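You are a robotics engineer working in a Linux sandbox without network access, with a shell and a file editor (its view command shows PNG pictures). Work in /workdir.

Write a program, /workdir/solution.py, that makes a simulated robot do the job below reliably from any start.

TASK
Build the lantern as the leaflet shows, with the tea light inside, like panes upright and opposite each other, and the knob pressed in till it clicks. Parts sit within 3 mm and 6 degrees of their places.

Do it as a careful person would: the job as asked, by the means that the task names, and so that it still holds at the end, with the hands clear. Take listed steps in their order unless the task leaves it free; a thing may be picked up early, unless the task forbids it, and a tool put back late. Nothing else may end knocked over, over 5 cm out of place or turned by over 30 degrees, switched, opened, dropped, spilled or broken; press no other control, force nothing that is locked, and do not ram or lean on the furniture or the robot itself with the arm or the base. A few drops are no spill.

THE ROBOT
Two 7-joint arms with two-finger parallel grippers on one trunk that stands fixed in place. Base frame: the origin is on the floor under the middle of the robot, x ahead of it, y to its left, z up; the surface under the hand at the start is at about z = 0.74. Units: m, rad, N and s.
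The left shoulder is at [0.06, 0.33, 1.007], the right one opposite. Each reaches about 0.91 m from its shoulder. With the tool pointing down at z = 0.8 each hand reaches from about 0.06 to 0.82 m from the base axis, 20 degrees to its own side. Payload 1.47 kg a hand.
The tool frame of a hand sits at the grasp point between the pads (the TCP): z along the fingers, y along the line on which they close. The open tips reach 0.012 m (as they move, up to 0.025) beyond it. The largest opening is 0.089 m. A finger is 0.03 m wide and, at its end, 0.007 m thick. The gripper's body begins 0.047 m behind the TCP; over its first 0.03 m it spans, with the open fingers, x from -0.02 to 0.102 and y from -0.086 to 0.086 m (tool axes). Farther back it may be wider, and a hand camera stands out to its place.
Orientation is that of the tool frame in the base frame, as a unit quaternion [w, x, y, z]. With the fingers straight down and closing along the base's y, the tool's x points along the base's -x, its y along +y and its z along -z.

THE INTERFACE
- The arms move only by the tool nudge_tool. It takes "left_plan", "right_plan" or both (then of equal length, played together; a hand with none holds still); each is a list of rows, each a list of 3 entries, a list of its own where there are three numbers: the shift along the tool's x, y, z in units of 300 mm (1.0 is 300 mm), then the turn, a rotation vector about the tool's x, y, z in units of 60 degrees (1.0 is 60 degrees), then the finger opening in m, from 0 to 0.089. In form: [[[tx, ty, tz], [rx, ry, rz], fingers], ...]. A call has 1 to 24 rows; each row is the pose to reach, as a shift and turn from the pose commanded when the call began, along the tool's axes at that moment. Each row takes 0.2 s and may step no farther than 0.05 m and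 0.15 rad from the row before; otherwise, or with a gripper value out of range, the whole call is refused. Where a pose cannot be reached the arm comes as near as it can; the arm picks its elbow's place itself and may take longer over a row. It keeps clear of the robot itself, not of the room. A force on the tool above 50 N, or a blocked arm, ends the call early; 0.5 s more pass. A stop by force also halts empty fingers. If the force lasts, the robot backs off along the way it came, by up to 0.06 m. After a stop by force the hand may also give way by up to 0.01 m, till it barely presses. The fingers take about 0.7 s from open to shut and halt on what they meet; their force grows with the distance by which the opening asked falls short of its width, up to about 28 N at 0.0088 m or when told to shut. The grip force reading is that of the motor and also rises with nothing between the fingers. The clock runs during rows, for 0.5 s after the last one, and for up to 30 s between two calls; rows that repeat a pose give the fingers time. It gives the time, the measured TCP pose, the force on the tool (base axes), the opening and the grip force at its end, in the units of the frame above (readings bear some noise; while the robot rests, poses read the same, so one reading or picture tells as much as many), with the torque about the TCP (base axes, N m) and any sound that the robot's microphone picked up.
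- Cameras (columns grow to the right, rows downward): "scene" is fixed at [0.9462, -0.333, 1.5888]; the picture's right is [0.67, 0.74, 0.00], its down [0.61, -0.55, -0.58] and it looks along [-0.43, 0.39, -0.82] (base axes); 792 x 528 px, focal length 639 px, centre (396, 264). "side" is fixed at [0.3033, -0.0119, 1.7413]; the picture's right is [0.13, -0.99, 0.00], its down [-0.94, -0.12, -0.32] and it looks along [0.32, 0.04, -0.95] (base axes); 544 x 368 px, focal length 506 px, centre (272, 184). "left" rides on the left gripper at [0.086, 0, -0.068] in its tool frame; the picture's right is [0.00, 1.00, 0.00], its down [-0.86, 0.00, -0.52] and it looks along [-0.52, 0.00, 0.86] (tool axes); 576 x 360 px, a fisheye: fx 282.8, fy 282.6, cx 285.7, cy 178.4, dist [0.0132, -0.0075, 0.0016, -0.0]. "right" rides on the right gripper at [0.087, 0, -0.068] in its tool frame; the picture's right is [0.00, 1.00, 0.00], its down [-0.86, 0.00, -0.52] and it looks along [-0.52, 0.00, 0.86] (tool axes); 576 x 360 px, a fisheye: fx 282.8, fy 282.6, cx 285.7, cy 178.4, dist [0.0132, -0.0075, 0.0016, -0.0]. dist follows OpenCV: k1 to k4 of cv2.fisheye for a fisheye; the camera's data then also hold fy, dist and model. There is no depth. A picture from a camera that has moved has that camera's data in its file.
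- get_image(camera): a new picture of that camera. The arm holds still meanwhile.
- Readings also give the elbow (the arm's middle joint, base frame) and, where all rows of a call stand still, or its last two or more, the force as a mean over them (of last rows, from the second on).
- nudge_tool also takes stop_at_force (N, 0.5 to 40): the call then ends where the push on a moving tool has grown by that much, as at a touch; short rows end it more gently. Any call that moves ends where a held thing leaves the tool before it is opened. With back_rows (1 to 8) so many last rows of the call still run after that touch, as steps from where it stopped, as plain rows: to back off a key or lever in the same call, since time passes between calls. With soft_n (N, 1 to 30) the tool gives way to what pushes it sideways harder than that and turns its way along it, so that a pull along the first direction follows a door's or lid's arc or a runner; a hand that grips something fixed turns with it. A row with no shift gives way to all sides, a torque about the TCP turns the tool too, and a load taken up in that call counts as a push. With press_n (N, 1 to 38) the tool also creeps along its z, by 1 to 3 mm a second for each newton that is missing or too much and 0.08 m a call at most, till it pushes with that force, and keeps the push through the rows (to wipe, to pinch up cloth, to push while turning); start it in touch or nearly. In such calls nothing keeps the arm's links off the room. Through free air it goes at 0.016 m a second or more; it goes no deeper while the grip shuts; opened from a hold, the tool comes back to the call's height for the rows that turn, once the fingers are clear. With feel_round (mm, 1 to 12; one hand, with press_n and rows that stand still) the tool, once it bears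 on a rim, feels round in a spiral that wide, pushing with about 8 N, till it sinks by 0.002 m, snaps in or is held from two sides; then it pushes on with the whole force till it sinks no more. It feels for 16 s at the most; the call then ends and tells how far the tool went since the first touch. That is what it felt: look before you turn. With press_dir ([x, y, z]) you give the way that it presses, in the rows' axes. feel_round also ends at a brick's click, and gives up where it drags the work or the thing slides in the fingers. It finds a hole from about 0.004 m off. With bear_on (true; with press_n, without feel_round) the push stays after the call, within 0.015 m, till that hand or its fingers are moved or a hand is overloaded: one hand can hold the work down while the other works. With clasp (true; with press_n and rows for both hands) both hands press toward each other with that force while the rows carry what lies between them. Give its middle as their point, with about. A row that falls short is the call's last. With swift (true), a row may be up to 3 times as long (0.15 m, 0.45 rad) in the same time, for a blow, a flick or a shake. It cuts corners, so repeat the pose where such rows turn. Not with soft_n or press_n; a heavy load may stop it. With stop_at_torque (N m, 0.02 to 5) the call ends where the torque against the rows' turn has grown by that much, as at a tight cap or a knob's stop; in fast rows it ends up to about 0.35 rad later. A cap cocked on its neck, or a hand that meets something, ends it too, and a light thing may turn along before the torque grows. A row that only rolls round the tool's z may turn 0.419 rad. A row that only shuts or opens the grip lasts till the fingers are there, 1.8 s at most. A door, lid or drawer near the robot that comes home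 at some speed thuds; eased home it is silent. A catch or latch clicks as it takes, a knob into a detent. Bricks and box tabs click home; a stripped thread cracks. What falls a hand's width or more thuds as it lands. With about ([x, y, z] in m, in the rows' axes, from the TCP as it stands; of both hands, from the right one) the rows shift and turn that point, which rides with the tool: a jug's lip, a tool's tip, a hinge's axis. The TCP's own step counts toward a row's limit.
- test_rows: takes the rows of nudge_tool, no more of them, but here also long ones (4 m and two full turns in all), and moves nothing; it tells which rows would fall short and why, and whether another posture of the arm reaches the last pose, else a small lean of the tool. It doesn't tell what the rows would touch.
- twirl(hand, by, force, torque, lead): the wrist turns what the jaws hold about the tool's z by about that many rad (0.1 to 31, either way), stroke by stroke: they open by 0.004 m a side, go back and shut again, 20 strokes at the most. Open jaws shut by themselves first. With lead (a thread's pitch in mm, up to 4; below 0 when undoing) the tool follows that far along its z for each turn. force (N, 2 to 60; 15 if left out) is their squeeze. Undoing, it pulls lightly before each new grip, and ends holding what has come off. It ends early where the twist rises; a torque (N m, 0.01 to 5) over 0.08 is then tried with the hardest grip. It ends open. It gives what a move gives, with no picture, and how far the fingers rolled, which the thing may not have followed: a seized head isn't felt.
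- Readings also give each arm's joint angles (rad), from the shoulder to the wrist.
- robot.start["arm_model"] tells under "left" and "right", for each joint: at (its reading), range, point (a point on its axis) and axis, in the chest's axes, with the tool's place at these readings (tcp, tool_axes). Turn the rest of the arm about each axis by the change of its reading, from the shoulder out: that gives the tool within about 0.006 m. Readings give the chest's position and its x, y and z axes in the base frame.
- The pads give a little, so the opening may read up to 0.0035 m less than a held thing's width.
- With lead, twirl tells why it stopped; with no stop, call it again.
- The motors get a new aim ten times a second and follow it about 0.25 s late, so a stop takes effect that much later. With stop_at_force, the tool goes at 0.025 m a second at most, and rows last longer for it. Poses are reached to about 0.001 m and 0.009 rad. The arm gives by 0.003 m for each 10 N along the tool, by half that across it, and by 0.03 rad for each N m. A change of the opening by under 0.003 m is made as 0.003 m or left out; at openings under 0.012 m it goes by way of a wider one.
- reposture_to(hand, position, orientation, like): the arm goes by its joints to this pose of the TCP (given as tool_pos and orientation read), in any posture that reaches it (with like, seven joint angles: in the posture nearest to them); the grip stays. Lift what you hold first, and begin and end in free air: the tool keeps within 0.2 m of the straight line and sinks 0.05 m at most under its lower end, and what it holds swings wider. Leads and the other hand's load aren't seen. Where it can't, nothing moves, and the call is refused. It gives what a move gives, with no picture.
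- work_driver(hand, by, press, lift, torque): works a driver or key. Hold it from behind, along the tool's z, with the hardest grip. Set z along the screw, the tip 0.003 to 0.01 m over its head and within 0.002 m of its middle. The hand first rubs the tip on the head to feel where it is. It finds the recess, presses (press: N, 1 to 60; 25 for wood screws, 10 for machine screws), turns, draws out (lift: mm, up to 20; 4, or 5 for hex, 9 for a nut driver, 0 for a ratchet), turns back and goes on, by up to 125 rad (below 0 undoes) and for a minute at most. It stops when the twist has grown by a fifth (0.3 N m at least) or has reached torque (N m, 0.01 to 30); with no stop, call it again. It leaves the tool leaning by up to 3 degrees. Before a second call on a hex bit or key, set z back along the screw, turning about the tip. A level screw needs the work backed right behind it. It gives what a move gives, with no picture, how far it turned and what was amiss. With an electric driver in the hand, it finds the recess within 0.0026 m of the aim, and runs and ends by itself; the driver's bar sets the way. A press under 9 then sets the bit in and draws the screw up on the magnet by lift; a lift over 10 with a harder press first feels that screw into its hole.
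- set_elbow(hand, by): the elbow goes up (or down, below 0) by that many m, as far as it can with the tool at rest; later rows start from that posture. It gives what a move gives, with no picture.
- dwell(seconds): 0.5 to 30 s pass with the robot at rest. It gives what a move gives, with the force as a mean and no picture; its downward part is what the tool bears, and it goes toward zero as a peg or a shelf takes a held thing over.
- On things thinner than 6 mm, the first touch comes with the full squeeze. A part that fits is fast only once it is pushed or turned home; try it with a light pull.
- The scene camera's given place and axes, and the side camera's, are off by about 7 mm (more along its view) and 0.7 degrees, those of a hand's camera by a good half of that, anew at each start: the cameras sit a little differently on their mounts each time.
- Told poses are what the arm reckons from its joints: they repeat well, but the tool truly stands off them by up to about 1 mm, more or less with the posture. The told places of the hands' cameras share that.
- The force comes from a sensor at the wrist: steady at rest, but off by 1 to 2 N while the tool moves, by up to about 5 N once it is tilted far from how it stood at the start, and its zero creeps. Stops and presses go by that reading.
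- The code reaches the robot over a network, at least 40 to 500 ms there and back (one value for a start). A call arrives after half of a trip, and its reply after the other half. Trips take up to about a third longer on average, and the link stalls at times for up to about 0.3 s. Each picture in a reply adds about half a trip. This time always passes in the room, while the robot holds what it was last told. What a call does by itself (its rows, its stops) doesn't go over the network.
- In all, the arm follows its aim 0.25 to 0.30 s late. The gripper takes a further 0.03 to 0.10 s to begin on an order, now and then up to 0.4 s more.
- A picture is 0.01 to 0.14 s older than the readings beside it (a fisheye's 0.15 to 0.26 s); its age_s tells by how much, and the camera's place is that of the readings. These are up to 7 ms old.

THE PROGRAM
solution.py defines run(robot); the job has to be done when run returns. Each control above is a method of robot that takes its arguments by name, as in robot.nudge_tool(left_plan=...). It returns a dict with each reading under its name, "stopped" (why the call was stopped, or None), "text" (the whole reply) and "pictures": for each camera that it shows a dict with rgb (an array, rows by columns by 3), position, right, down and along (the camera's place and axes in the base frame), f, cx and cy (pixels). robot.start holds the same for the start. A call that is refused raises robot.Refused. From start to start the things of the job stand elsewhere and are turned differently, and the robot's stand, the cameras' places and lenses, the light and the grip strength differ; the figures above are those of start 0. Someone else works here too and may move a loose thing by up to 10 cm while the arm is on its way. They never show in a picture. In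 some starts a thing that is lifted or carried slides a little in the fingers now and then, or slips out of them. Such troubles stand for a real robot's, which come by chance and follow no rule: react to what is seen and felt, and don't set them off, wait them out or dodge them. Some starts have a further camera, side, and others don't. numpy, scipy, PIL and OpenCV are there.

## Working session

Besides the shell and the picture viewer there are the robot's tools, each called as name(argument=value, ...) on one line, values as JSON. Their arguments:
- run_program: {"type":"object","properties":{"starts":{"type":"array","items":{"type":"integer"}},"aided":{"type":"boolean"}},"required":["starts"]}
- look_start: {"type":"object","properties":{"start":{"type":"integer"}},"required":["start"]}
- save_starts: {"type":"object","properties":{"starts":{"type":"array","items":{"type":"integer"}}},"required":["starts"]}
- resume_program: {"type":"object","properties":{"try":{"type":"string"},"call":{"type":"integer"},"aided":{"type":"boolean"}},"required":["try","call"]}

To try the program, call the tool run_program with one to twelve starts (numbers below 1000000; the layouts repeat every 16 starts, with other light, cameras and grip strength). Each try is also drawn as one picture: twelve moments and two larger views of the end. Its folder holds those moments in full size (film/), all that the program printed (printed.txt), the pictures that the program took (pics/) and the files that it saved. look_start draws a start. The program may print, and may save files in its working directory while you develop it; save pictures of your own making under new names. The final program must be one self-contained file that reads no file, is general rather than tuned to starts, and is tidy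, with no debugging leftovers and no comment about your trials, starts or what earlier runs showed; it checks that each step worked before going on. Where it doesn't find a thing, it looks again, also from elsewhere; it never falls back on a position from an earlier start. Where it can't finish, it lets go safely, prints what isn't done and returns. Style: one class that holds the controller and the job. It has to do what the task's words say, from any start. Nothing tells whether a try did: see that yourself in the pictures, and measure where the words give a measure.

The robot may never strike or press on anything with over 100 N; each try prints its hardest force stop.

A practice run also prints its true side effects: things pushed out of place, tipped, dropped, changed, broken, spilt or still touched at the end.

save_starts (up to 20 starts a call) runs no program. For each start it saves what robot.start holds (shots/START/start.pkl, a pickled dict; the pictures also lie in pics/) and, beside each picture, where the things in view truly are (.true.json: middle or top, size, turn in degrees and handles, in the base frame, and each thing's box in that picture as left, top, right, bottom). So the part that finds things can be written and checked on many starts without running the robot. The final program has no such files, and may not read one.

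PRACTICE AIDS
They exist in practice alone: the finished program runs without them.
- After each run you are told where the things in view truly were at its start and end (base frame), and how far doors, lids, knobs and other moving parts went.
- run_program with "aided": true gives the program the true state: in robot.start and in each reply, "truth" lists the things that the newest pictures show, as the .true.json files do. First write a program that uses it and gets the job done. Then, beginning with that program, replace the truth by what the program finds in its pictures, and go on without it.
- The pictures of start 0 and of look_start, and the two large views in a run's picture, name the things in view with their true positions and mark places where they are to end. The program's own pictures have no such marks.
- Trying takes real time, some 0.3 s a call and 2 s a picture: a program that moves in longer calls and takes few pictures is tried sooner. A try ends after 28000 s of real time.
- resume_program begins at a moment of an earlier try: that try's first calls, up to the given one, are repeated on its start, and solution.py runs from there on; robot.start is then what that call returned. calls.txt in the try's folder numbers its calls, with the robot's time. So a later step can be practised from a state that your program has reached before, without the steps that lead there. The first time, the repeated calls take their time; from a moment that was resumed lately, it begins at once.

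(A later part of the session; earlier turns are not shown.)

run_program(starts=[16,17,18,19,20,21,22,23], aided=true)

```text
start 16: the program ran to its end; ended at 165 s after 98 calls; force stops 0; side effects: lantern post is still touched; lantern pane is still touched; picture: runs/006_start16/film.png
truly, at the start (base frame, m): lantern base middle [0.594, 0.035, 0.747], turned 102.0 degrees; grooved post middle [0.716, 0.367, 0.808], turned 87.0 degrees; grooved post middle [0.714, 0.315, 0.808], turned 177.0 degrees; grooved post middle [0.711, 0.263, 0.808], turned 87.0 degrees; grooved post middle [0.709, 0.211, 0.808], turned 177.0 degrees; battery tea light middle [0.479, 0.021, 0.76], turned -19.0 degrees; red star pane middle [0.639, -0.095, 0.797], turned 17.0 degrees; green tree pane middle [0.67, -0.191, 0.797], turned 17.0 degrees; red star pane middle [0.654, -0.143, 0.797], turned 17.0 degrees; green tree pane middle [0.685, -0.238, 0.797], turned 17.0 degrees; top frame middle [0.503, 0.368, 0.757], turned -52.0 degrees; lantern roof middle [0.436, -0.101, 0.76], turned 102.0 degrees; brass knob middle [0.751, 0.442, 0.747], turned 65.0 degrees; pane block middle [0.662, -0.166, 0.751], turned -73.0 degrees
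truly, at the end (base frame, m): lantern base middle [0.594, 0.035, 0.747], turned 102.0 degrees; grooved post middle [0.716, 0.367, 0.808], turned 88.0 degrees; grooved post middle [0.451, 0.45, 1.002], turned -180.0 degrees; grooved post middle [0.711, 0.263, 0.808], turned 88.0 degrees; grooved post middle [0.709, 0.211, 0.808], turned 178.0 degrees; battery tea light middle [0.479, 0.021, 0.76], turned -19.0 degrees; red star pane middle [0.64, -0.096, 0.797], turned 17.0 degrees; green tree pane middle [0.67, -0.192, 0.797], turned 17.0 degrees; red star pane middle [0.452, -0.45, 0.994], turned 0.0 degrees; green tree pane middle [0.685, -0.239, 0.797], turned 17.0 degrees; top frame middle [0.503, 0.368, 0.757], turned -52.0 degrees; lantern roof middle [0.436, -0.101, 0.76], turned 102.0 degrees; brass knob middle [0.751, 0.442, 0.747], turned 65.0 degrees; frame rest middle [0.503, 0.368, 0.747], turned -52.0 degrees; post block middle [0.711, 0.263, 0.748], turned -92.0 degrees
left 0 t 100.8 [-0. -1. 47.] 0 0 w 0.0181 None
left 1 t 103.7 [-0. -0. 48.] 0 0 w 0.0181 None
left 2 t 107.0 [-0. -0. 48.] 0 0 w 0.0181 None
left 3 t 110.2 [ 0. -1. 47.] 0 0 w 0.0181 None
left 4 t 113.1 [-1. -0. 48.] 0 0 w 0.0181 None
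left 5 t 117.0 [ 0. -1. 47.] 0 0 w 0.0181 None
left 6 t 120.1 [-0. -1. 47.] 0 0 w 0.0181 None
right 0 t 138.1 [ 1.  2. 56.] 0 0 w 0.0027 None
right 1 t 140.7 [ 1.  2. 56.] 0 0 w 0.0027 None
right 2 t 144.1 [ 0.  1. 56.] 0 0 w 0.0027 None
right 3 t 147.2 [ 1.  1. 56.] 0 0 w 0.0027 None
right 4 t 150.1 [ 1.  2. 56.] 0 0 w 0.0027 None
right 5 t 154.0 [ 2.  1. 56.] 0 0 w 0.0027 None
right 6 t 158.0 [ 1.  1. 56.] 0 0 w 0.0027 None

start 17: the program ran to its end; ended at 151 s after 98 calls; force stops 0; side effects: lantern pane is still touched; picture: runs/006_start17/film.png
truly, at the start (base frame, m): lantern base middle [0.512, 0.087, 0.747], turned -13.0 degrees; grooved post middle [0.678, 0.413, 0.808], turned 85.0 degrees; grooved post middle [0.674, 0.361, 0.808], turned 175.0 degrees; grooved post middle [0.669, 0.309, 0.808], turned 85.0 degrees; grooved post middle [0.665, 0.257, 0.808], turned 175.0 degrees; battery tea light middle [0.446, 0.27, 0.76], turned 112.0 degrees; red star pane middle [0.707, 0.072, 0.797], turned 1.0 degrees; green tree pane middle [0.709, -0.028, 0.797], turned 1.0 degrees; red star pane middle [0.708, 0.022, 0.797], turned 1.0 degrees; green tree pane middle [0.71, -0.078, 0.797], turned 1.0 degrees; top frame middle [0.47, 0.463, 0.757], turned -86.0 degrees; lantern roof middle [0.619, -0.177, 0.76], turned -176.0 degrees; brass knob middle [0.605, 0.238, 0.747], turned -53.0 degrees; frame rest middle [0.47, 0.463, 0.747], turned -86.0 degrees; post block middle [0.669, 0.309, 0.748], turned -95.0 degrees; pane block middle [0.709, -0.002, 0.751], turned -89.0 degrees
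truly, at the end (base frame, m): lantern base middle [0.512, 0.087, 0.747], turned -13.0 degrees; grooved post middle [0.678, 0.413, 0.808], turned 85.0 degrees; grooved post middle [0.673, 0.361, 0.808], turned 175.0 degrees; grooved post middle [0.552, 0.19, 0.756], turned 77.0 degrees; grooved post middle [0.665, 0.257, 0.808], turned 175.0 degrees; battery tea light middle [0.446, 0.27, 0.76], turned 112.0 degrees; red star pane middle [0.707, 0.072, 0.797], turned 1.0 degrees; green tree pane middle [0.709, -0.028, 0.797], turned 1.0 degrees; red star pane middle [0.708, 0.022, 0.797], turned 1.0 degrees; green tree pane middle [0.451, -0.449, 0.99], turned 0.0 degrees; top frame middle [0.47, 0.463, 0.757], turned -86.0 degrees; lantern roof middle [0.619, -0.177, 0.76], turned -176.0 degrees; brass knob middle [0.605, 0.238, 0.747], turned -53.0 degrees; frame rest middle [0.47, 0.463, 0.747], turned -86.0 degrees; post block middle [0.669, 0.309, 0.748], turned -95.0 degrees
left 0 t 95.5 [-0. -0. 45.] 0 0 w 0.018 None
STOP stopped in row 5 (left hand): the held thing left the tool; the commanded pose is now the measured one
left 1 t 97.5 [ -51. -123.  211.] 0 0 w 0.0 stopped in row 5 (left hand): the held thing left the tool; the commanded pose is now the measured one
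left 2 t 100.0 [ -24. -128.  212.] 0 0 w 0.0 None
left 3 t 102.9 [-44. -48. 263.] 82 82 w 0.0 None
left 4 t 105.4 [128. -14. 212.] 0 85 w 0.0 None
left 5 t 108.3 [ 52. -41. 263.] 82 77 w 0.0 None
left 6 t 111.2 [127. -14. 213.] 0 85 w 0.0 None
right 0 t 127.8 [ 0.  1. 56.] 0 0 w 0.0029 None
right 1 t 130.8 [ 0.  1. 55.] 0 0 w 0.0029 None
right 2 t 133.8 [ 0. -0. 54.] 0 0 w 0.0029 None
right 3 t 136.8 [ 0.  0. 55.] 0 0 w 0.0029 None
right 4 t 138.9 [ 0. -0. 55.] 0 0 w 0.0029 None
right 5 t 141.7 [-1.  0. 54.] 0 0 w 0.0029 None
right 6 t 144.6 [-0. -0. 55.] 0 0 w 0.0029 None

start 18: the program ran to its end; ended at 148 s after 98 calls; force stops 0; side effects: lantern post is still touched; lantern pane is still touched; picture: runs/006_start18/film.png
truly, at the start (base frame, m): lantern base middle [0.623, 0.004, 0.747], turned 92.0 degrees; grooved post middle [0.667, 0.377, 0.808], turned 76.0 degrees; grooved post middle [0.654, 0.327, 0.808], turned 166.0 degrees; grooved post middle [0.641, 0.277, 0.808], turned 76.0 degrees; grooved post middle [0.629, 0.226, 0.808], turned 166.0 degrees; battery tea light middle [0.472, 0.459, 0.76], turned -10.0 degrees; red star pane middle [0.555, -0.145, 0.797], turned 22.0 degrees; green tree pane middle [0.592, -0.238, 0.797], turned 22.0 degrees; red star pane middle [0.574, -0.191, 0.797], turned 22.0 degrees; green tree pane middle [0.61, -0.284, 0.797], turned 22.0 degrees; top frame middle [0.446, 0.289, 0.757], turned -96.0 degrees; lantern roof middle [0.422, -0.139, 0.76], turned -7.0 degrees; brass knob middle [0.546, 0.21, 0.747], turned -161.0 degrees; pane block middle [0.582, -0.213, 0.751], turned -68.0 degrees; frame rest middle [0.446, 0.289, 0.747], turned -96.0 degrees
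truly, at the end (base frame, m): lantern base middle [0.623, 0.004, 0.747], turned 92.0 degrees; grooved post middle [0.667, 0.377, 0.808], turned 76.0 degrees; grooved post middle [0.654, 0.327, 0.808], turned 166.0 degrees; grooved post middle [0.641, 0.277, 0.808], turned 76.0 degrees; grooved post middle [0.449, 0.45, 0.999], turned -180.0 degrees; battery tea light middle [0.472, 0.459, 0.76], turned -10.0 degrees; red star pane middle [0.45, -0.451, 0.995], turned 0.0 degrees; green tree pane middle [0.592, -0.238, 0.797], turned 22.0 degrees; red star pane middle [0.574, -0.191, 0.797], turned 22.0 degrees; green tree pane middle [0.61, -0.284, 0.797], turned 22.0 degrees; top frame middle [0.446, 0.289, 0.757], turned -96.0 degrees; lantern roof middle [0.422, -0.139, 0.76], turned -7.0 degrees; brass knob middle [0.546, 0.21, 0.747], turned -161.0 degrees; frame rest middle [0.446, 0.289, 0.747], turned -96.0 degrees; post block middle [0.641, 0.277, 0.748], turned -104.0 degrees; pane block middle [0.582, -0.213, 0.751], turned -68.0 degrees
left 0 t 94.3 [-1.  1. 48.] 0 0 w 0.018 None
left 1 t 97.0 [-1. -0. 48.] 0 0 w 0.018 None
left 2 t 99.8 [-1. -0. 47.] 0 0 w 0.018 None
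left 3 t 102.7 [-1.  0. 48.] 0 0 w 0.018 None
left 4 t 105.3 [-1.  0. 48.] 0 0 w 0.018 None
left 5 t 109.0 [-1.  0. 49.] 0 0 w 0.018 None
left 6 t 111.9 [-1. -0. 48.] 0 0 w 0.018 None
right 0 t 127.1 [ 0.  0. 56.] 0 0 w 0.0029 None
right 1 t 128.4 [ 0.  0. 56.] 0 0 w 0.0029 None
right 2 t 131.3 [ 0.  0. 57.] 0 0 w 0.0029 None
right 3 t 134.2 [ 0.  0. 56.] 0 0 w 0.0029 None
right 4 t 136.9 [ 0.  0. 56.] 0 0 w 0.0029 None
right 5 t 140.6 [ 1. -0. 56.] 0 0 w 0.0029 None
right 6 t 143.5 [ 0.  0. 56.] 0 0 w 0.0029 None

start 19: the program ran to its end; ended at 183 s after 98 calls; force stops 0; side effects: lantern pane is still touched; picture: runs/006_start19/film.png
truly, at the start (base frame, m): lantern base middle [0.479, -0.047, 0.747], turned -71.0 degrees; grooved post middle [0.629, 0.498, 0.808], turned 120.0 degrees; grooved post middle [0.655, 0.453, 0.808], turned -150.0 degrees; grooved post middle [0.681, 0.408, 0.808], turned 120.0 degrees; grooved post middle [0.707, 0.363, 0.808], turned -150.0 degrees; battery tea light middle [0.588, 0.169, 0.76], turned -65.0 degrees; red star pane middle [0.702, 0.006, 0.797], turned -22.0 degrees; green tree pane middle [0.664, -0.086, 0.797], turned -22.0 degrees; red star pane middle [0.683, -0.04, 0.797], turned -22.0 degrees; green tree pane middle [0.645, -0.132, 0.797], turned -22.0 degrees; top frame middle [0.461, 0.453, 0.757], turned -111.0 degrees; lantern roof middle [0.46, 0.137, 0.76], turned 45.0 degrees; brass knob middle [0.53, 0.283, 0.747], turned 160.0 degrees; frame rest middle [0.461, 0.453, 0.747], turned -111.0 degrees; post block middle [0.681, 0.408, 0.748], turned -60.0 degrees; pane block middle [0.674, -0.062, 0.751], turned -112.0 degrees
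truly, at the end (base frame, m): lantern base middle [0.479, -0.047, 0.747], turned -71.0 degrees; grooved post middle [0.536, 0.102, 0.749], turned 122.0 degrees; grooved post middle [0.655, 0.453, 0.808], turned -150.0 degrees; grooved post middle [0.681, 0.408, 0.808], turned 120.0 degrees; grooved post middle [0.707, 0.363, 0.808], turned -150.0 degrees; battery tea light middle [0.605, 0.171, 0.76], turned -54.0 degrees; red star pane middle [0.702, 0.006, 0.797], turned -22.0 degrees; green tree pane middle [0.664, -0.086, 0.797], turned -22.0 degrees; red star pane middle [0.683, -0.04, 0.797], turned -22.0 degrees; green tree pane middle [0.45, -0.449, 0.984], turned 0.0 degrees; top frame middle [0.461, 0.453, 0.757], turned -111.0 degrees; lantern roof middle [0.459, 0.137, 0.76], turned 45.0 degrees; brass knob middle [0.53, 0.283, 0.747], turned 160.0 degrees; frame rest middle [0.461, 0.453, 0.747], turned -111.0 degrees; post block middle [0.681, 0.408, 0.748], turned -60.0 degrees
left 0 t 116.0 [-1. -0. 48.] 0 0 w 0.018 None
left 1 t 121.0 [-1.  0. 49.] 0 0 w 0.018 None
left 2 t 124.5 [-0.  0. 48.] 0 0 w 0.018 None
left 3 t 128.1 [-1. -1. 49.] 0 0 w 0.018 None
left 4 t 130.6 [-0.  0. 49.] 0 0 w 0.018 None
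STOP stopped in row 9 (left hand): the held thing left the tool; the commanded pose is now the measured one
left 5 t 134.1 [ 36.  54. 271.] 90 32 w 0.0 stopped in row 9 (left hand): the held thing left the tool; the commanded pose is now the measured one
left 6 t 137.6 [105. -54. 211.] 0 30 w 0.0 None
right 0 t 156.8 [-1.  0. 56.] 0 0 w 0.0028 None
right 1 t 159.4 [-0. -0. 59.] 0 0 w 0.0028 None
right 2 t 163.0 [-1.  1. 60.] 0 0 w 0.0028 None
right 3 t 166.6 [-1.  1. 60.] 0 0 w 0.0028 None
right 4 t 169.7 [-1. -0. 66.] 0 0 w 0.0028 None
right 5 t 173.2 [-1. -0. 65.] 0 0 w 0.0028 None
right 6 t 176.8 [-1. -0. 66.] 0 0 w 0.0028 None

start 20: the program ran to its end; ended at 127 s after 98 calls; force stops 0; side effects: lantern post is still touched; lantern pane is still touched; picture: runs/006_start20/film.png
truly, at the start (base frame, m): lantern base middle [0.477, 0.169, 0.747], turned 49.0 degrees; grooved post middle [0.636, 0.551, 0.808], turned 83.0 degrees; grooved post middle [0.63, 0.5, 0.808], turned 173.0 degrees; grooved post middle [0.624, 0.448, 0.808], turned 83.0 degrees; grooved post middle [0.618, 0.396, 0.808], turned 173.0 degrees; battery tea light middle [0.709, 0.179, 0.76], turned -53.0 degrees; red star pane middle [0.64, 0.015, 0.797], turned -21.0 degrees; green tree pane middle [0.604, -0.079, 0.797], turned -21.0 degrees; red star pane middle [0.622, -0.032, 0.797], turned -21.0 degrees; green tree pane middle [0.586, -0.125, 0.797], turned -21.0 degrees; top frame middle [0.492, 0.455, 0.757], turned -94.0 degrees; lantern roof middle [0.466, -0.077, 0.76], turned 63.0 degrees; brass knob middle [0.747, 0.256, 0.747], turned 119.0 degrees; pane block middle [0.613, -0.054, 0.751], turned -111.0 degrees; frame rest middle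 [0.492, 0.455, 0.747], turned -94.0 degrees
truly, at the end (base frame, m): lantern base middle [0.477, 0.169, 0.747], turned 49.0 degrees; grooved post middle [0.636, 0.551, 0.808], turned 83.0 degrees; grooved post middle [0.63, 0.5, 0.808], turned 173.0 degrees; grooved post middle [0.624, 0.448, 0.808], turned 83.0 degrees; grooved post middle [0.45, 0.45, 1.003], turned -180.0 degrees; battery tea light middle [0.709, 0.179, 0.76], turned -53.0 degrees; red star pane middle [0.64, 0.015, 0.797], turned -21.0 degrees; green tree pane middle [0.604, -0.079, 0.797], turned -21.0 degrees; red star pane middle [0.622, -0.032, 0.797], turned -21.0 degrees; green tree pane middle [0.45, -0.45, 0.994], turned 0.0 degrees; top frame middle [0.492, 0.455, 0.757], turned -94.0 degrees; lantern roof middle [0.466, -0.077, 0.76], turned 63.0 degrees; brass knob middle [0.747, 0.256, 0.747], turned 119.0 degrees; frame rest middle [0.492, 0.455, 0.747], turned -94.0 degrees; post block middle [0.624, 0.448, 0.748], turned -97.0 degrees
left 0 t 80.9 [ 0. -0. 48.] 0 0 w 0.018 None
left 1 t 83.4 [ 0.  0. 48.] 0 0 w 0.018 None
left 2 t 85.8 [ 1. -0. 47.] 0 0 w 0.018 None
left 3 t 88.3 [ 0.  0. 47.] 0 0 w 0.018 None
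left 4 t 89.6 [ 1.  0. 47.] 0 0 w 0.018 None
left 5 t 92.0 [-0. -0. 47.] 0 0 w 0.018 None
left 6 t 94.5 [-0. -0. 48.] 0 0 w 0.018 None
right 0 t 108.2 [-0. -0. 55.] 0 0 w 0.0029 None
right 1 t 109.8 [-0.  1. 55.] 0 0 w 0.0029 None
right 2 t 112.3 [-1.  0. 55.] 0 0 w 0.0029 None
right 3 t 114.7 [-0.  0. 55.] 0 0 w 0.0029 None
right 4 t 116.8 [-0.  1. 56.] 0 0 w 0.0029 None
right 5 t 119.5 [-0. -0. 55.] 0 0 w 0.0029 None
right 6 t 121.9 [-1.  1. 56.] 0 0 w 0.0029 None

start 21: the program ran to its end; ended at 135 s after 98 calls; force stops 0; side effects: lantern post is still touched; lantern pane is still touched; picture: runs/006_start21/film.png
truly, at the start (base frame, m): lantern base middle [0.52, 0.033, 0.747], turned -7.0 degrees; grooved post middle [0.759, 0.376, 0.808], turned 81.0 degrees; grooved post middle [0.75, 0.325, 0.808], turned 171.0 degrees; grooved post middle [0.742, 0.274, 0.808], turned 81.0 degrees; grooved post middle [0.734, 0.223, 0.808], turned 171.0 degrees; battery tea light middle [0.475, 0.181, 0.76], turned -84.0 degrees; red star pane middle [0.605, -0.161, 0.797], turned -6.0 degrees; green tree pane middle [0.595, -0.26, 0.797], turned -6.0 degrees; red star pane middle [0.6, -0.211, 0.797], turned -6.0 degrees; green tree pane middle [0.59, -0.31, 0.797], turned -6.0 degrees; top frame middle [0.593, 0.239, 0.757], turned -89.0 degrees; lantern roof middle [0.681, -0.023, 0.76], turned -178.0 degrees; brass knob middle [0.658, 0.064, 0.747], turned -128.0 degrees; frame rest middle [0.593, 0.239, 0.747], turned -89.0 degrees; pane block middle [0.598, -0.234, 0.751], turned -96.0 degrees; post block middle [0.742, 0.274, 0.748], turned -99.0 degrees
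truly, at the end (base frame, m): lantern base middle [0.52, 0.033, 0.747], turned -7.0 degrees; grooved post middle [0.759, 0.377, 0.808], turned 81.0 degrees; grooved post middle [0.75, 0.325, 0.808], turned 171.0 degrees; grooved post middle [0.742, 0.274, 0.808], turned 81.0 degrees; grooved post middle [0.451, 0.449, 1.003], turned -180.0 degrees; battery tea light middle [0.475, 0.181, 0.76], turned -84.0 degrees; red star pane middle [0.605, -0.161, 0.797], turned -6.0 degrees; green tree pane middle [0.595, -0.26, 0.797], turned -6.0 degrees; red star pane middle [0.6, -0.211, 0.797], turned -6.0 degrees; green tree pane middle [0.451, -0.449, 0.994], turned 0.0 degrees; top frame middle [0.593, 0.239, 0.757], turned -89.0 degrees; lantern roof middle [0.681, -0.023, 0.76], turned -178.0 degrees; brass knob middle [0.658, 0.064, 0.747], turned -128.0 degrees; pane block middle [0.598, -0.234, 0.751], turned -96.0 degrees; frame rest middle [0.593, 0.239, 0.747], turned -89.0 degrees
left 0 t 83.5 [ 0.  0. 47.] 0 0 w 0.018 None
left 1 t 85.4 [ 0. -0. 47.] 0 0 w 0.018 None
left 2 t 87.9 [ 0.  0. 47.] 0 0 w 0.018 None
left 3 t 90.4 [-0. -0. 47.] 0 0 w 0.018 None
left 4 t 92.6 [ 1. -0. 47.] 0 0 w 0.018 None
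left 5 t 95.9 [ 1.  0. 47.] 0 0 w 0.018 None
left 6 t 98.4 [ 0. -1. 48.] 0 0 w 0.018 None
right 0 t 113.6 [ 1. -0. 55.] 0 0 w 0.0027 None
right 1 t 115.5 [-0. -0. 57.] 0 0 w 0.0027 None
right 2 t 118.0 [-0.  0. 56.] 0 0 w 0.0027 None
right 3 t 120.5 [-0. -0. 56.] 0 0 w 0.0027 None
right 4 t 122.9 [-0. -0. 56.] 0 0 w 0.0027 None
right 5 t 126.2 [ 1.  0. 56.] 0 0 w 0.0027 None
right 6 t 129.5 [-0. -1. 55.] 0 0 w 0.0027 None

start 22: the program ran to its end; ended at 166 s after 98 calls; force stops 0; side effects: lantern post is still touched; lantern pane is still touched; picture: runs/006_start22/film.png
truly, at the start (base frame, m): lantern base middle [0.517, 0.006, 0.747], turned 50.0 degrees; grooved post middle [0.657, 0.167, 0.808], turned 99.0 degrees; grooved post middle [0.666, 0.115, 0.808], turned -171.0 degrees; grooved post middle [0.674, 0.064, 0.808], turned 99.0 degrees; grooved post middle [0.682, 0.012, 0.808], turned -171.0 degrees; battery tea light middle [0.649, 0.265, 0.76], turned -172.0 degrees; red star pane middle [0.664, -0.216, 0.797], turned 4.0 degrees; green tree pane middle [0.67, -0.316, 0.797], turned 4.0 degrees; red star pane middle [0.667, -0.266, 0.797], turned 4.0 degrees; green tree pane middle [0.673, -0.366, 0.797], turned 4.0 degrees; top frame middle [0.52, 0.184, 0.757], turned -77.0 degrees; lantern roof middle [0.484, -0.154, 0.76], turned -107.0 degrees; brass knob middle [0.714, 0.036, 0.747], turned 31.0 degrees; frame rest middle [0.52, 0.184, 0.747], turned -77.0 degrees; pane block middle [0.668, -0.29, 0.751], turned -86.0 degrees; post block middle [0.674, 0.064, 0.748], turned -81.0 degrees
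truly, at the end (base frame, m): lantern base middle [0.517, 0.006, 0.747], turned 50.0 degrees; grooved post middle [0.452, 0.449, 1.003], turned -180.0 degrees; grooved post middle [0.666, 0.115, 0.808], turned -171.0 degrees; grooved post middle [0.674, 0.064, 0.808], turned 99.0 degrees; grooved post middle [0.682, 0.012, 0.808], turned -171.0 degrees; battery tea light middle [0.649, 0.265, 0.76], turned -172.0 degrees; red star pane middle [0.664, -0.217, 0.797], turned 4.0 degrees; green tree pane middle [0.45, -0.449, 0.994], turned 0.0 degrees; red star pane middle [0.667, -0.266, 0.797], turned 4.0 degrees; green tree pane middle [0.673, -0.366, 0.797], turned 4.0 degrees; top frame middle [0.52, 0.184, 0.757], turned -77.0 degrees; lantern roof middle [0.484, -0.154, 0.76], turned -107.0 degrees; brass knob middle [0.714, 0.036, 0.747], turned 31.0 degrees; pane block middle [0.668, -0.29, 0.751], turned -86.0 degrees; frame rest middle [0.52, 0.184, 0.747], turned -77.0 degrees
left 0 t 103.5 [ 1. -0. 47.] 0 0 w 0.018 None
left 1 t 105.5 [ 1.  0. 48.] 0 0 w 0.018 None
left 2 t 108.7 [ 1. -0. 47.] 0 0 w 0.018 None
left 3 t 112.6 [ 1. -1. 47.] 0 0 w 0.018 None
left 4 t 115.1 [ 1. -1. 46.] 0 0 w 0.018 None
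left 5 t 118.2 [ 1.  0. 47.] 0 0 w 0.018 None
left 6 t 122.0 [ 1. -1. 48.] 0 0 w 0.018 None
right 0 t 140.2 [-1. -0. 56.] 0 0 w 0.0027 None
right 1 t 142.8 [-0.  0. 56.] 0 0 w 0.0027 None
right 2 t 145.9 [-1. -0. 55.] 0 0 w 0.0027 None
right 3 t 149.0 [-0. -0. 56.] 0 0 w 0.0027 None
right 4 t 151.8 [-1. -0. 56.] 0 0 w 0.0027 None
right 5 t 155.7 [-0.  0. 56.] 0 0 w 0.0027 None
right 6 t 159.5 [-0.  0. 56.] 0 0 w 0.0027 None

start 23: the program ran to its end; ended at 142 s after 98 calls; force stops 0; side effects: lantern post is still touched; lantern pane is still touched; picture: runs/006_start23/film.png
truly, at the start (base frame, m): lantern base middle [0.554, -0.028, 0.747], turned 117.0 degrees; grooved post middle [0.703, 0.276, 0.808], turned 96.0 degrees; grooved post middle [0.709, 0.225, 0.808], turned -174.0 degrees; grooved post middle [0.715, 0.173, 0.808], turned 96.0 degrees; grooved post middle [0.72, 0.121, 0.808], turned -174.0 degrees; battery tea light middle [0.412, -0.043, 0.76], turned 23.0 degrees; red star pane middle [0.662, -0.262, 0.797], turned -4.0 degrees; green tree pane middle [0.655, -0.362, 0.797], turned -4.0 degrees; red star pane middle [0.658, -0.312, 0.797], turned -4.0 degrees; green tree pane middle [0.651, -0.412, 0.797], turned -4.0 degrees; top frame middle [0.536, 0.203, 0.757], turned -102.0 degrees; lantern roof middle [0.527, -0.224, 0.76], turned 85.0 degrees; brass knob middle [0.575, 0.338, 0.747], turned 169.0 degrees; frame rest middle [0.536, 0.203, 0.747], turned -102.0 degrees; pane block middle [0.657, -0.336, 0.751], turned -94.0 degrees
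truly, at the end (base frame, m): lantern base middle [0.554, -0.028, 0.747], turned 117.0 degrees; grooved post middle [0.45, 0.449, 1.002], turned -180.0 degrees; grooved post middle [0.709, 0.225, 0.808], turned -174.0 degrees; grooved post middle [0.714, 0.173, 0.808], turned 96.0 degrees; grooved post middle [0.72, 0.121, 0.808], turned -174.0 degrees; battery tea light middle [0.412, -0.043, 0.76], turned 23.0 degrees; red star pane middle [0.662, -0.262, 0.797], turned -4.0 degrees; green tree pane middle [0.451, -0.449, 0.994], turned 0.0 degrees; red star pane middle [0.658, -0.312, 0.797], turned -4.0 degrees; green tree pane middle [0.651, -0.412, 0.797], turned -4.0 degrees; top frame middle [0.536, 0.203, 0.757], turned -102.0 degrees; lantern roof middle [0.527, -0.224, 0.76], turned 85.0 degrees; brass knob middle [0.575, 0.338, 0.747], turned 169.0 degrees; pane block middle [0.657, -0.336, 0.751], turned -94.0 degrees; frame rest middle [0.536, 0.203, 0.747], turned -102.0 degrees
left 0 t 90.9 [-0. -0. 48.] 0 0 w 0.0179 None
left 1 t 92.9 [ 0.  0. 47.] 0 0 w 0.0179 None
left 2 t 95.6 [-1. -0. 47.] 0 0 w 0.0179 None
left 3 t 98.2 [-0. -0. 48.] 0 0 w 0.0179 None
left 4 t 100.2 [-0.  0. 48.] 0 0 w 0.0179 None
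left 5 t 102.9 [-0.  1. 48.] 0 0 w 0.0179 None
left 6 t 105.5 [-0. -0. 48.] 0 0 w 0.0179 None
right 0 t 120.3 [ 0. -0. 56.] 0 0 w 0.0029 None
right 1 t 122.7 [-0. -0. 55.] 0 0 w 0.0029 None
right 2 t 125.4 [-1.  0. 56.] 0 0 w 0.0029 None
right 3 t 128.0 [-1. -0. 55.] 0 0 w 0.0029 None
right 4 t 130.5 [-1. -0. 56.] 0 0 w 0.0029 None
right 5 t 133.8 [-1. -0. 56.] 0 0 w 0.0029 None
right 6 t 137.2 [-0.  0. 56.] 0 0 w 0.0029 None
```

```bash
cd /workdir; ls; ls dev runs view | head -100; cat solution.py
```

```text
dev
pics
runs
shots
solution.py
start0
view
dev:
cal0.py
fix0_left.npy
kin0.py
kin1.py
lib0.py
meas0.py
mont.py
pm.py
summ.py
vis0.py

runs:
002_start0
003_start0
004_start0
005_start1
006_start16
006_start17
006_start18
006_start19
006_start20
006_start21
006_start22
006_start23

view:
a.png
b.png
scenes0.png
scenes1.png
scenes2.png
scenes3.png
import numpy as np, cv2, pickle, time
from scipy.spatial.transform import Rotation as Rot
def q2R(q): return Rot.from_quat([q[1],q[2],q[3],q[0]]).as_matrix()
def R2q(R):
    q=Rot.from_matrix(R).as_quat(); return [float(q[3]),float(q[0]),float(q[1]),float(q[2])]
def Rz(a): return Rot.from_rotvec([0,0,a]).as_matrix()
def Ry(a): return Rot.from_rotvec([0,a,0]).as_matrix()
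def Rx(a): return Rot.from_rotvec([a,0,0]).as_matrix()
DOWN=np.diag([-1.,1,-1])
def down(yaw=0,pitch=0): return Rz(np.radians(yaw))@DOWN@Ry(np.radians(pitch))
class B:
    def __init__(s,robot):
        s.r=robot; s.last=robot.start; s.n=0
        s.cmd={h:s.pose(h) for h in('left','right')}
        s.grip={h:min(0.089,robot.start[h+'_width']) for h in('left','right')}
    def pose(s,h): return np.array(s.last[h+'_tool_pos']),q2R(s.last[h+'_orientation'])
    def move(s,h,p=None,R=None,w=None,step=0.04,astep=0.13,hold=0,anchor=True,**kw):
        if anchor: s.cmd[h]=s.pose(h)
        p0,R0=s.cmd[h]
        p=p0 if p is None else np.array(p,float); R=R0 if R is None else R
        if w is not None: s.grip[h]=w
        rv=Rot.from_matrix(R0.T@R).as_rotvec()
        n=max(1,int(np.ceil(max(np.linalg.norm(p-p0)/step,np.linalg.norm(rv)/astep))))
        way=[(p0+(p-p0)*k/n,R0@Rot.from_rotvec(rv*k/n).as_matrix()) for k in range(1,n+1)]
        way+=[way[-1]]*hold
        while way:
            part,way=way[:24],way[24:]
            pc,Rc=s.cmd[h]
            rows=[[(Rc.T@(a-pc)/0.3).tolist(),(Rot.from_matrix(Rc.T@b).as_rotvec()/(np.pi/3)).tolist(),s.grip[h]] for a,b in part]
            s.last=s.r.nudge_tool(**{h+'_plan':rows},**kw)
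            s.cmd[h]=part[-1]
            if np.linalg.norm(s.pose(h)[0]-part[-1][0])>0.004: s.cmd[h]=s.pose(h)
            if s.last['stopped']:
                print('STOP',s.last['stopped']); s.cmd[h]=s.pose(h); break
        pm,Rm=s.pose(h)
        if 0: print(h,'t',s.last['t'],'aim',p.round(4),'err mm',((pm-p)*1e3).round(1),'deg',np.degrees(Rot.from_matrix(Rm@R.T).as_rotvec()).round(2),'F',s.last[h+'_wrist_force'],'w',s.last[h+'_width'],'g',s.last[h+'_gripper_force'])
        return s.last
    def pic(s,c,name):
        r=s.r.get_image(camera=c)
        r=dict(r); r['state']={k:v for k,v in s.last.items() if k!='pictures'}
        pickle.dump(r,open(f'{name}.pkl','wb'))
        return r
    def cam_at(s,h,campos,R):
        s.move(h,np.array(campos)-R@np.array([0.0865,0,-0.068]),R)
    def view(s,h,pt,R,d,name):
        along=R@np.array([-0.517,0,0.856])
        s.cam_at(h,np.array(pt)-along*d,R); s.move(h,hold=1,anchor=False); s.pic(h,name)
def skew(a): return np.array([[0,-a[2],a[1]],[a[2],0,-a[0]],[-a[1],a[0],0]])
class Kin:
    def __init__(s,start,h):
        m=start['arm_model'][h]; s.at=np.array(m['at']); s.ax=np.array(m['axis']); s.ax/=np.linalg.norm(s.ax,axis=1,keepdims=True)
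        C=np.array(start['chest axes']).T
        s.ax=s.ax@C.T; s.pt=np.array(m['point'])@C.T+start['chest position']; s.tcp=C@m['tcp']+start['chest position']; s.R=C@np.array(m['tool_axes']).T
        s.lim=np.array(m['range']); s.sg=np.sign(s.ax[0,2])
    def fk(s,q):
        n=len(q); R=np.tile(np.eye(3),(n,1,1)); t=np.zeros((n,3)); P=[];A=[]
        for j in range(7):
            P.append(R@s.pt[j]+t); A.append(R@s.ax[j]); K=skew(s.ax[j]); d=(q[:,j]-s.at[j])[:,None,None]
            R=R@(np.eye(3)+np.sin(d)*K+(1-np.cos(d))*(K@K)); t=P[-1]-R@s.pt[j]
        return R@s.tcp+t,R@s.R,np.stack(P,1),np.stack(A,1)
    def ik(s,p,R,q3=0):
        w=p-R[:,2]*0.2-s.pt[0]; az=np.arctan2(w[1],w[0])
        q=np.array([[s.sg*az,0.3,q3,1.7,0,1.0,0]]); q[0,6]=0
        _,R0,_,A=s.fk(q); q[0,6]=np.arctan2(np.cross(R0[0,:,0],R[:,0])@A[0,6],R0[0,:,0]@R[:,0])
        for _ in range(60):
            p1,R1,P,A=s.fk(q); e=np.r_[p-p1[0],0.3*Rot.from_matrix(R@R1[0].T).as_rotvec()]
            J=np.hstack([np.cross(A[0],p1[0]-P[0]),0.3*A[0]]).T; J[:,2]=0
            dq=J.T@np.linalg.solve(J@J.T+1e-4*np.eye(6),e); q+=dq/max(1,np.abs(dq).max()/0.3)
        q[0,6]=(q[0,6]+np.pi)%(2*np.pi)-np.pi
        return q[0],np.linalg.norm(e)
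def goto(b,h,p,R,q3=0):
    p=np.array(p,float); q,e=Kin(b.r.start,h).ik(p,R,q3); t=b.last['t']
    b.last=b.r.reposture_to(hand=h,position=p.tolist(),orientation=R2q(R),like=q.tolist()); b.cmd[h]=(p,R)
    pm,Rm=b.pose(h)
    if b.last['stopped']: print('goto',h,round(b.last['t']-t,1),'s',round(e,4),q.round(2),np.round(b.last[h+'_joint angles'],2),((pm-p)*1e3).round(1),np.degrees(Rot.from_matrix(Rm@R.T).as_rotvec()).round(2),b.last['stopped'])
def servo(b,h,p,R,n=3,**kw):
    for _ in range(n):
        pm,Rm=b.pose(h); pc,Rc=b.cmd[h]
        b.move(h,pc+(p-pm),R@Rm.T@Rc,anchor=False,**kw); pm,Rm=b.pose(h)
        print('   servo',((pm-p)*1e3).round(1),np.degrees(Rot.from_matrix(Rm@R.T).as_rotvec()).round(2))
def extra(r): print('   >>',r['stopped'],[l for l in r['text'].split('\n') if not l.startswith(('left','right','t:','chest'))])
def tryto(b,h,p,R):
    for q3 in (0,0.7,-0.7):
        q,e=Kin(b.r.start,h).ik(np.array(p,float),R,q3)
        if e<1e-3 and abs(q[6])<2.95:
            try: goto(b,h,p,R,q3); return True
            except b.r.Refused as x: print('refused',h,np.round(p,2),x); return False
    return False
def run(robot):
    b=B(robot); T=robot.start['truth']; pickle.dump(T,open('truth.pkl','wb'))
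    def th(n): return [t for t in T if n in t['name']]
    park={'left':([0.35,0.55,1.08],down(-90)),'right':([0.35,-0.55,1.08],down(90))}
    for h in park: tryto(b,h,*park[h])
    base=np.array(th('base')[0]['centre'])+[0,0,0.007]
    for h,sg in(('left',1),('right',-1)):
        b.move(h,w=0.0)
        for k,(y,yaw) in enumerate([(0.55,-90),(0.30,-90),(0.36,90),(0.10,90)]):
            if tryto(b,h,[0.58,sg*y,1.06],down(sg*yaw)): b.pic(h,f's{h}{k}')
        az=np.degrees(np.arctan2(base[1]-sg*0.33,base[0]-0.06))
        for k,(yaw,pitch,d) in enumerate([(40,0,0.3),(40,-20,0.24),(110,0,0.23),(180,20,0.26),(180,0,0.23),(-110,0,0.26),(-40,0,0.23)]):
            R=down(az+yaw,pitch); along=R@np.array([-0.33,0,0.944]); p=base-along*d-R@[0.0865,0,-0.068]
            if tryto(b,h,p,R): b.pic(h,f'c{h}{k}')
        b.move(h,b.pose(h)[0]+[-0.05,0,0.08])
        tryto(b,h,*park[h])
    held={}
    for h,sg,n,w,z in(('left',1,'post',0.036,0.856),('right',-1,'pane',0.028,0.853)):
        t=min([t for t in th(n) if 'block' not in t['name']],key=lambda t:np.hypot(t['centre'][0]-0.06,t['centre'][1]-sg*0.33))
        p=np.array(t['centre'][:2]+[z])
        for yaw in ((t['yaw']+180,t['yaw']) if n=='pane' else (t['yaw'],t['yaw']+90)):
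            R=down(yaw)
            if tryto(b,h,p+[0,0,0.075],R): break
        else: continue
        b.move(h,w=w,hold=2,anchor=False); b.pic(h,f'pre{h}'); b.move(h,p,R,anchor=False,step=0.02); b.move(h,w=0,anchor=False); b.pic(h,f'grip{h}')
        b.move(h,p+[0,0,0.03],step=0.01); b.move(h,p+[-0.08,0,0.16]); prev=None
        for k in range(7):
            r=b.pic(h,f'car{h}{k}'); pm,Rm=b.pose(h)
            o=min([u for u in r['truth'] if u['name']==t['name']] or [t],key=lambda u:np.linalg.norm(u['centre']-pm))
            print(h,k,'t',b.last['t'],(Rm.T@(o['centre']-pm)*1e3).round(0),o['tilt'],round(o['yaw']-np.degrees(np.arctan2(-Rm[1,0],-Rm[0,0])))%90,'w',b.last[h+'_width'],b.last['stopped'])
            if k%2==0: b.move(h,[0.5,sg*0.15,1.02],step=0.03)
            elif k==3: tryto(b,h,[0.55,sg*0.4,1.02],down(180))
            else: b.move(h,[0.55,sg*0.4,1.02],step=0.03)
        tryto(b,h,[0.45,sg*0.45,1.05],down(180))
```

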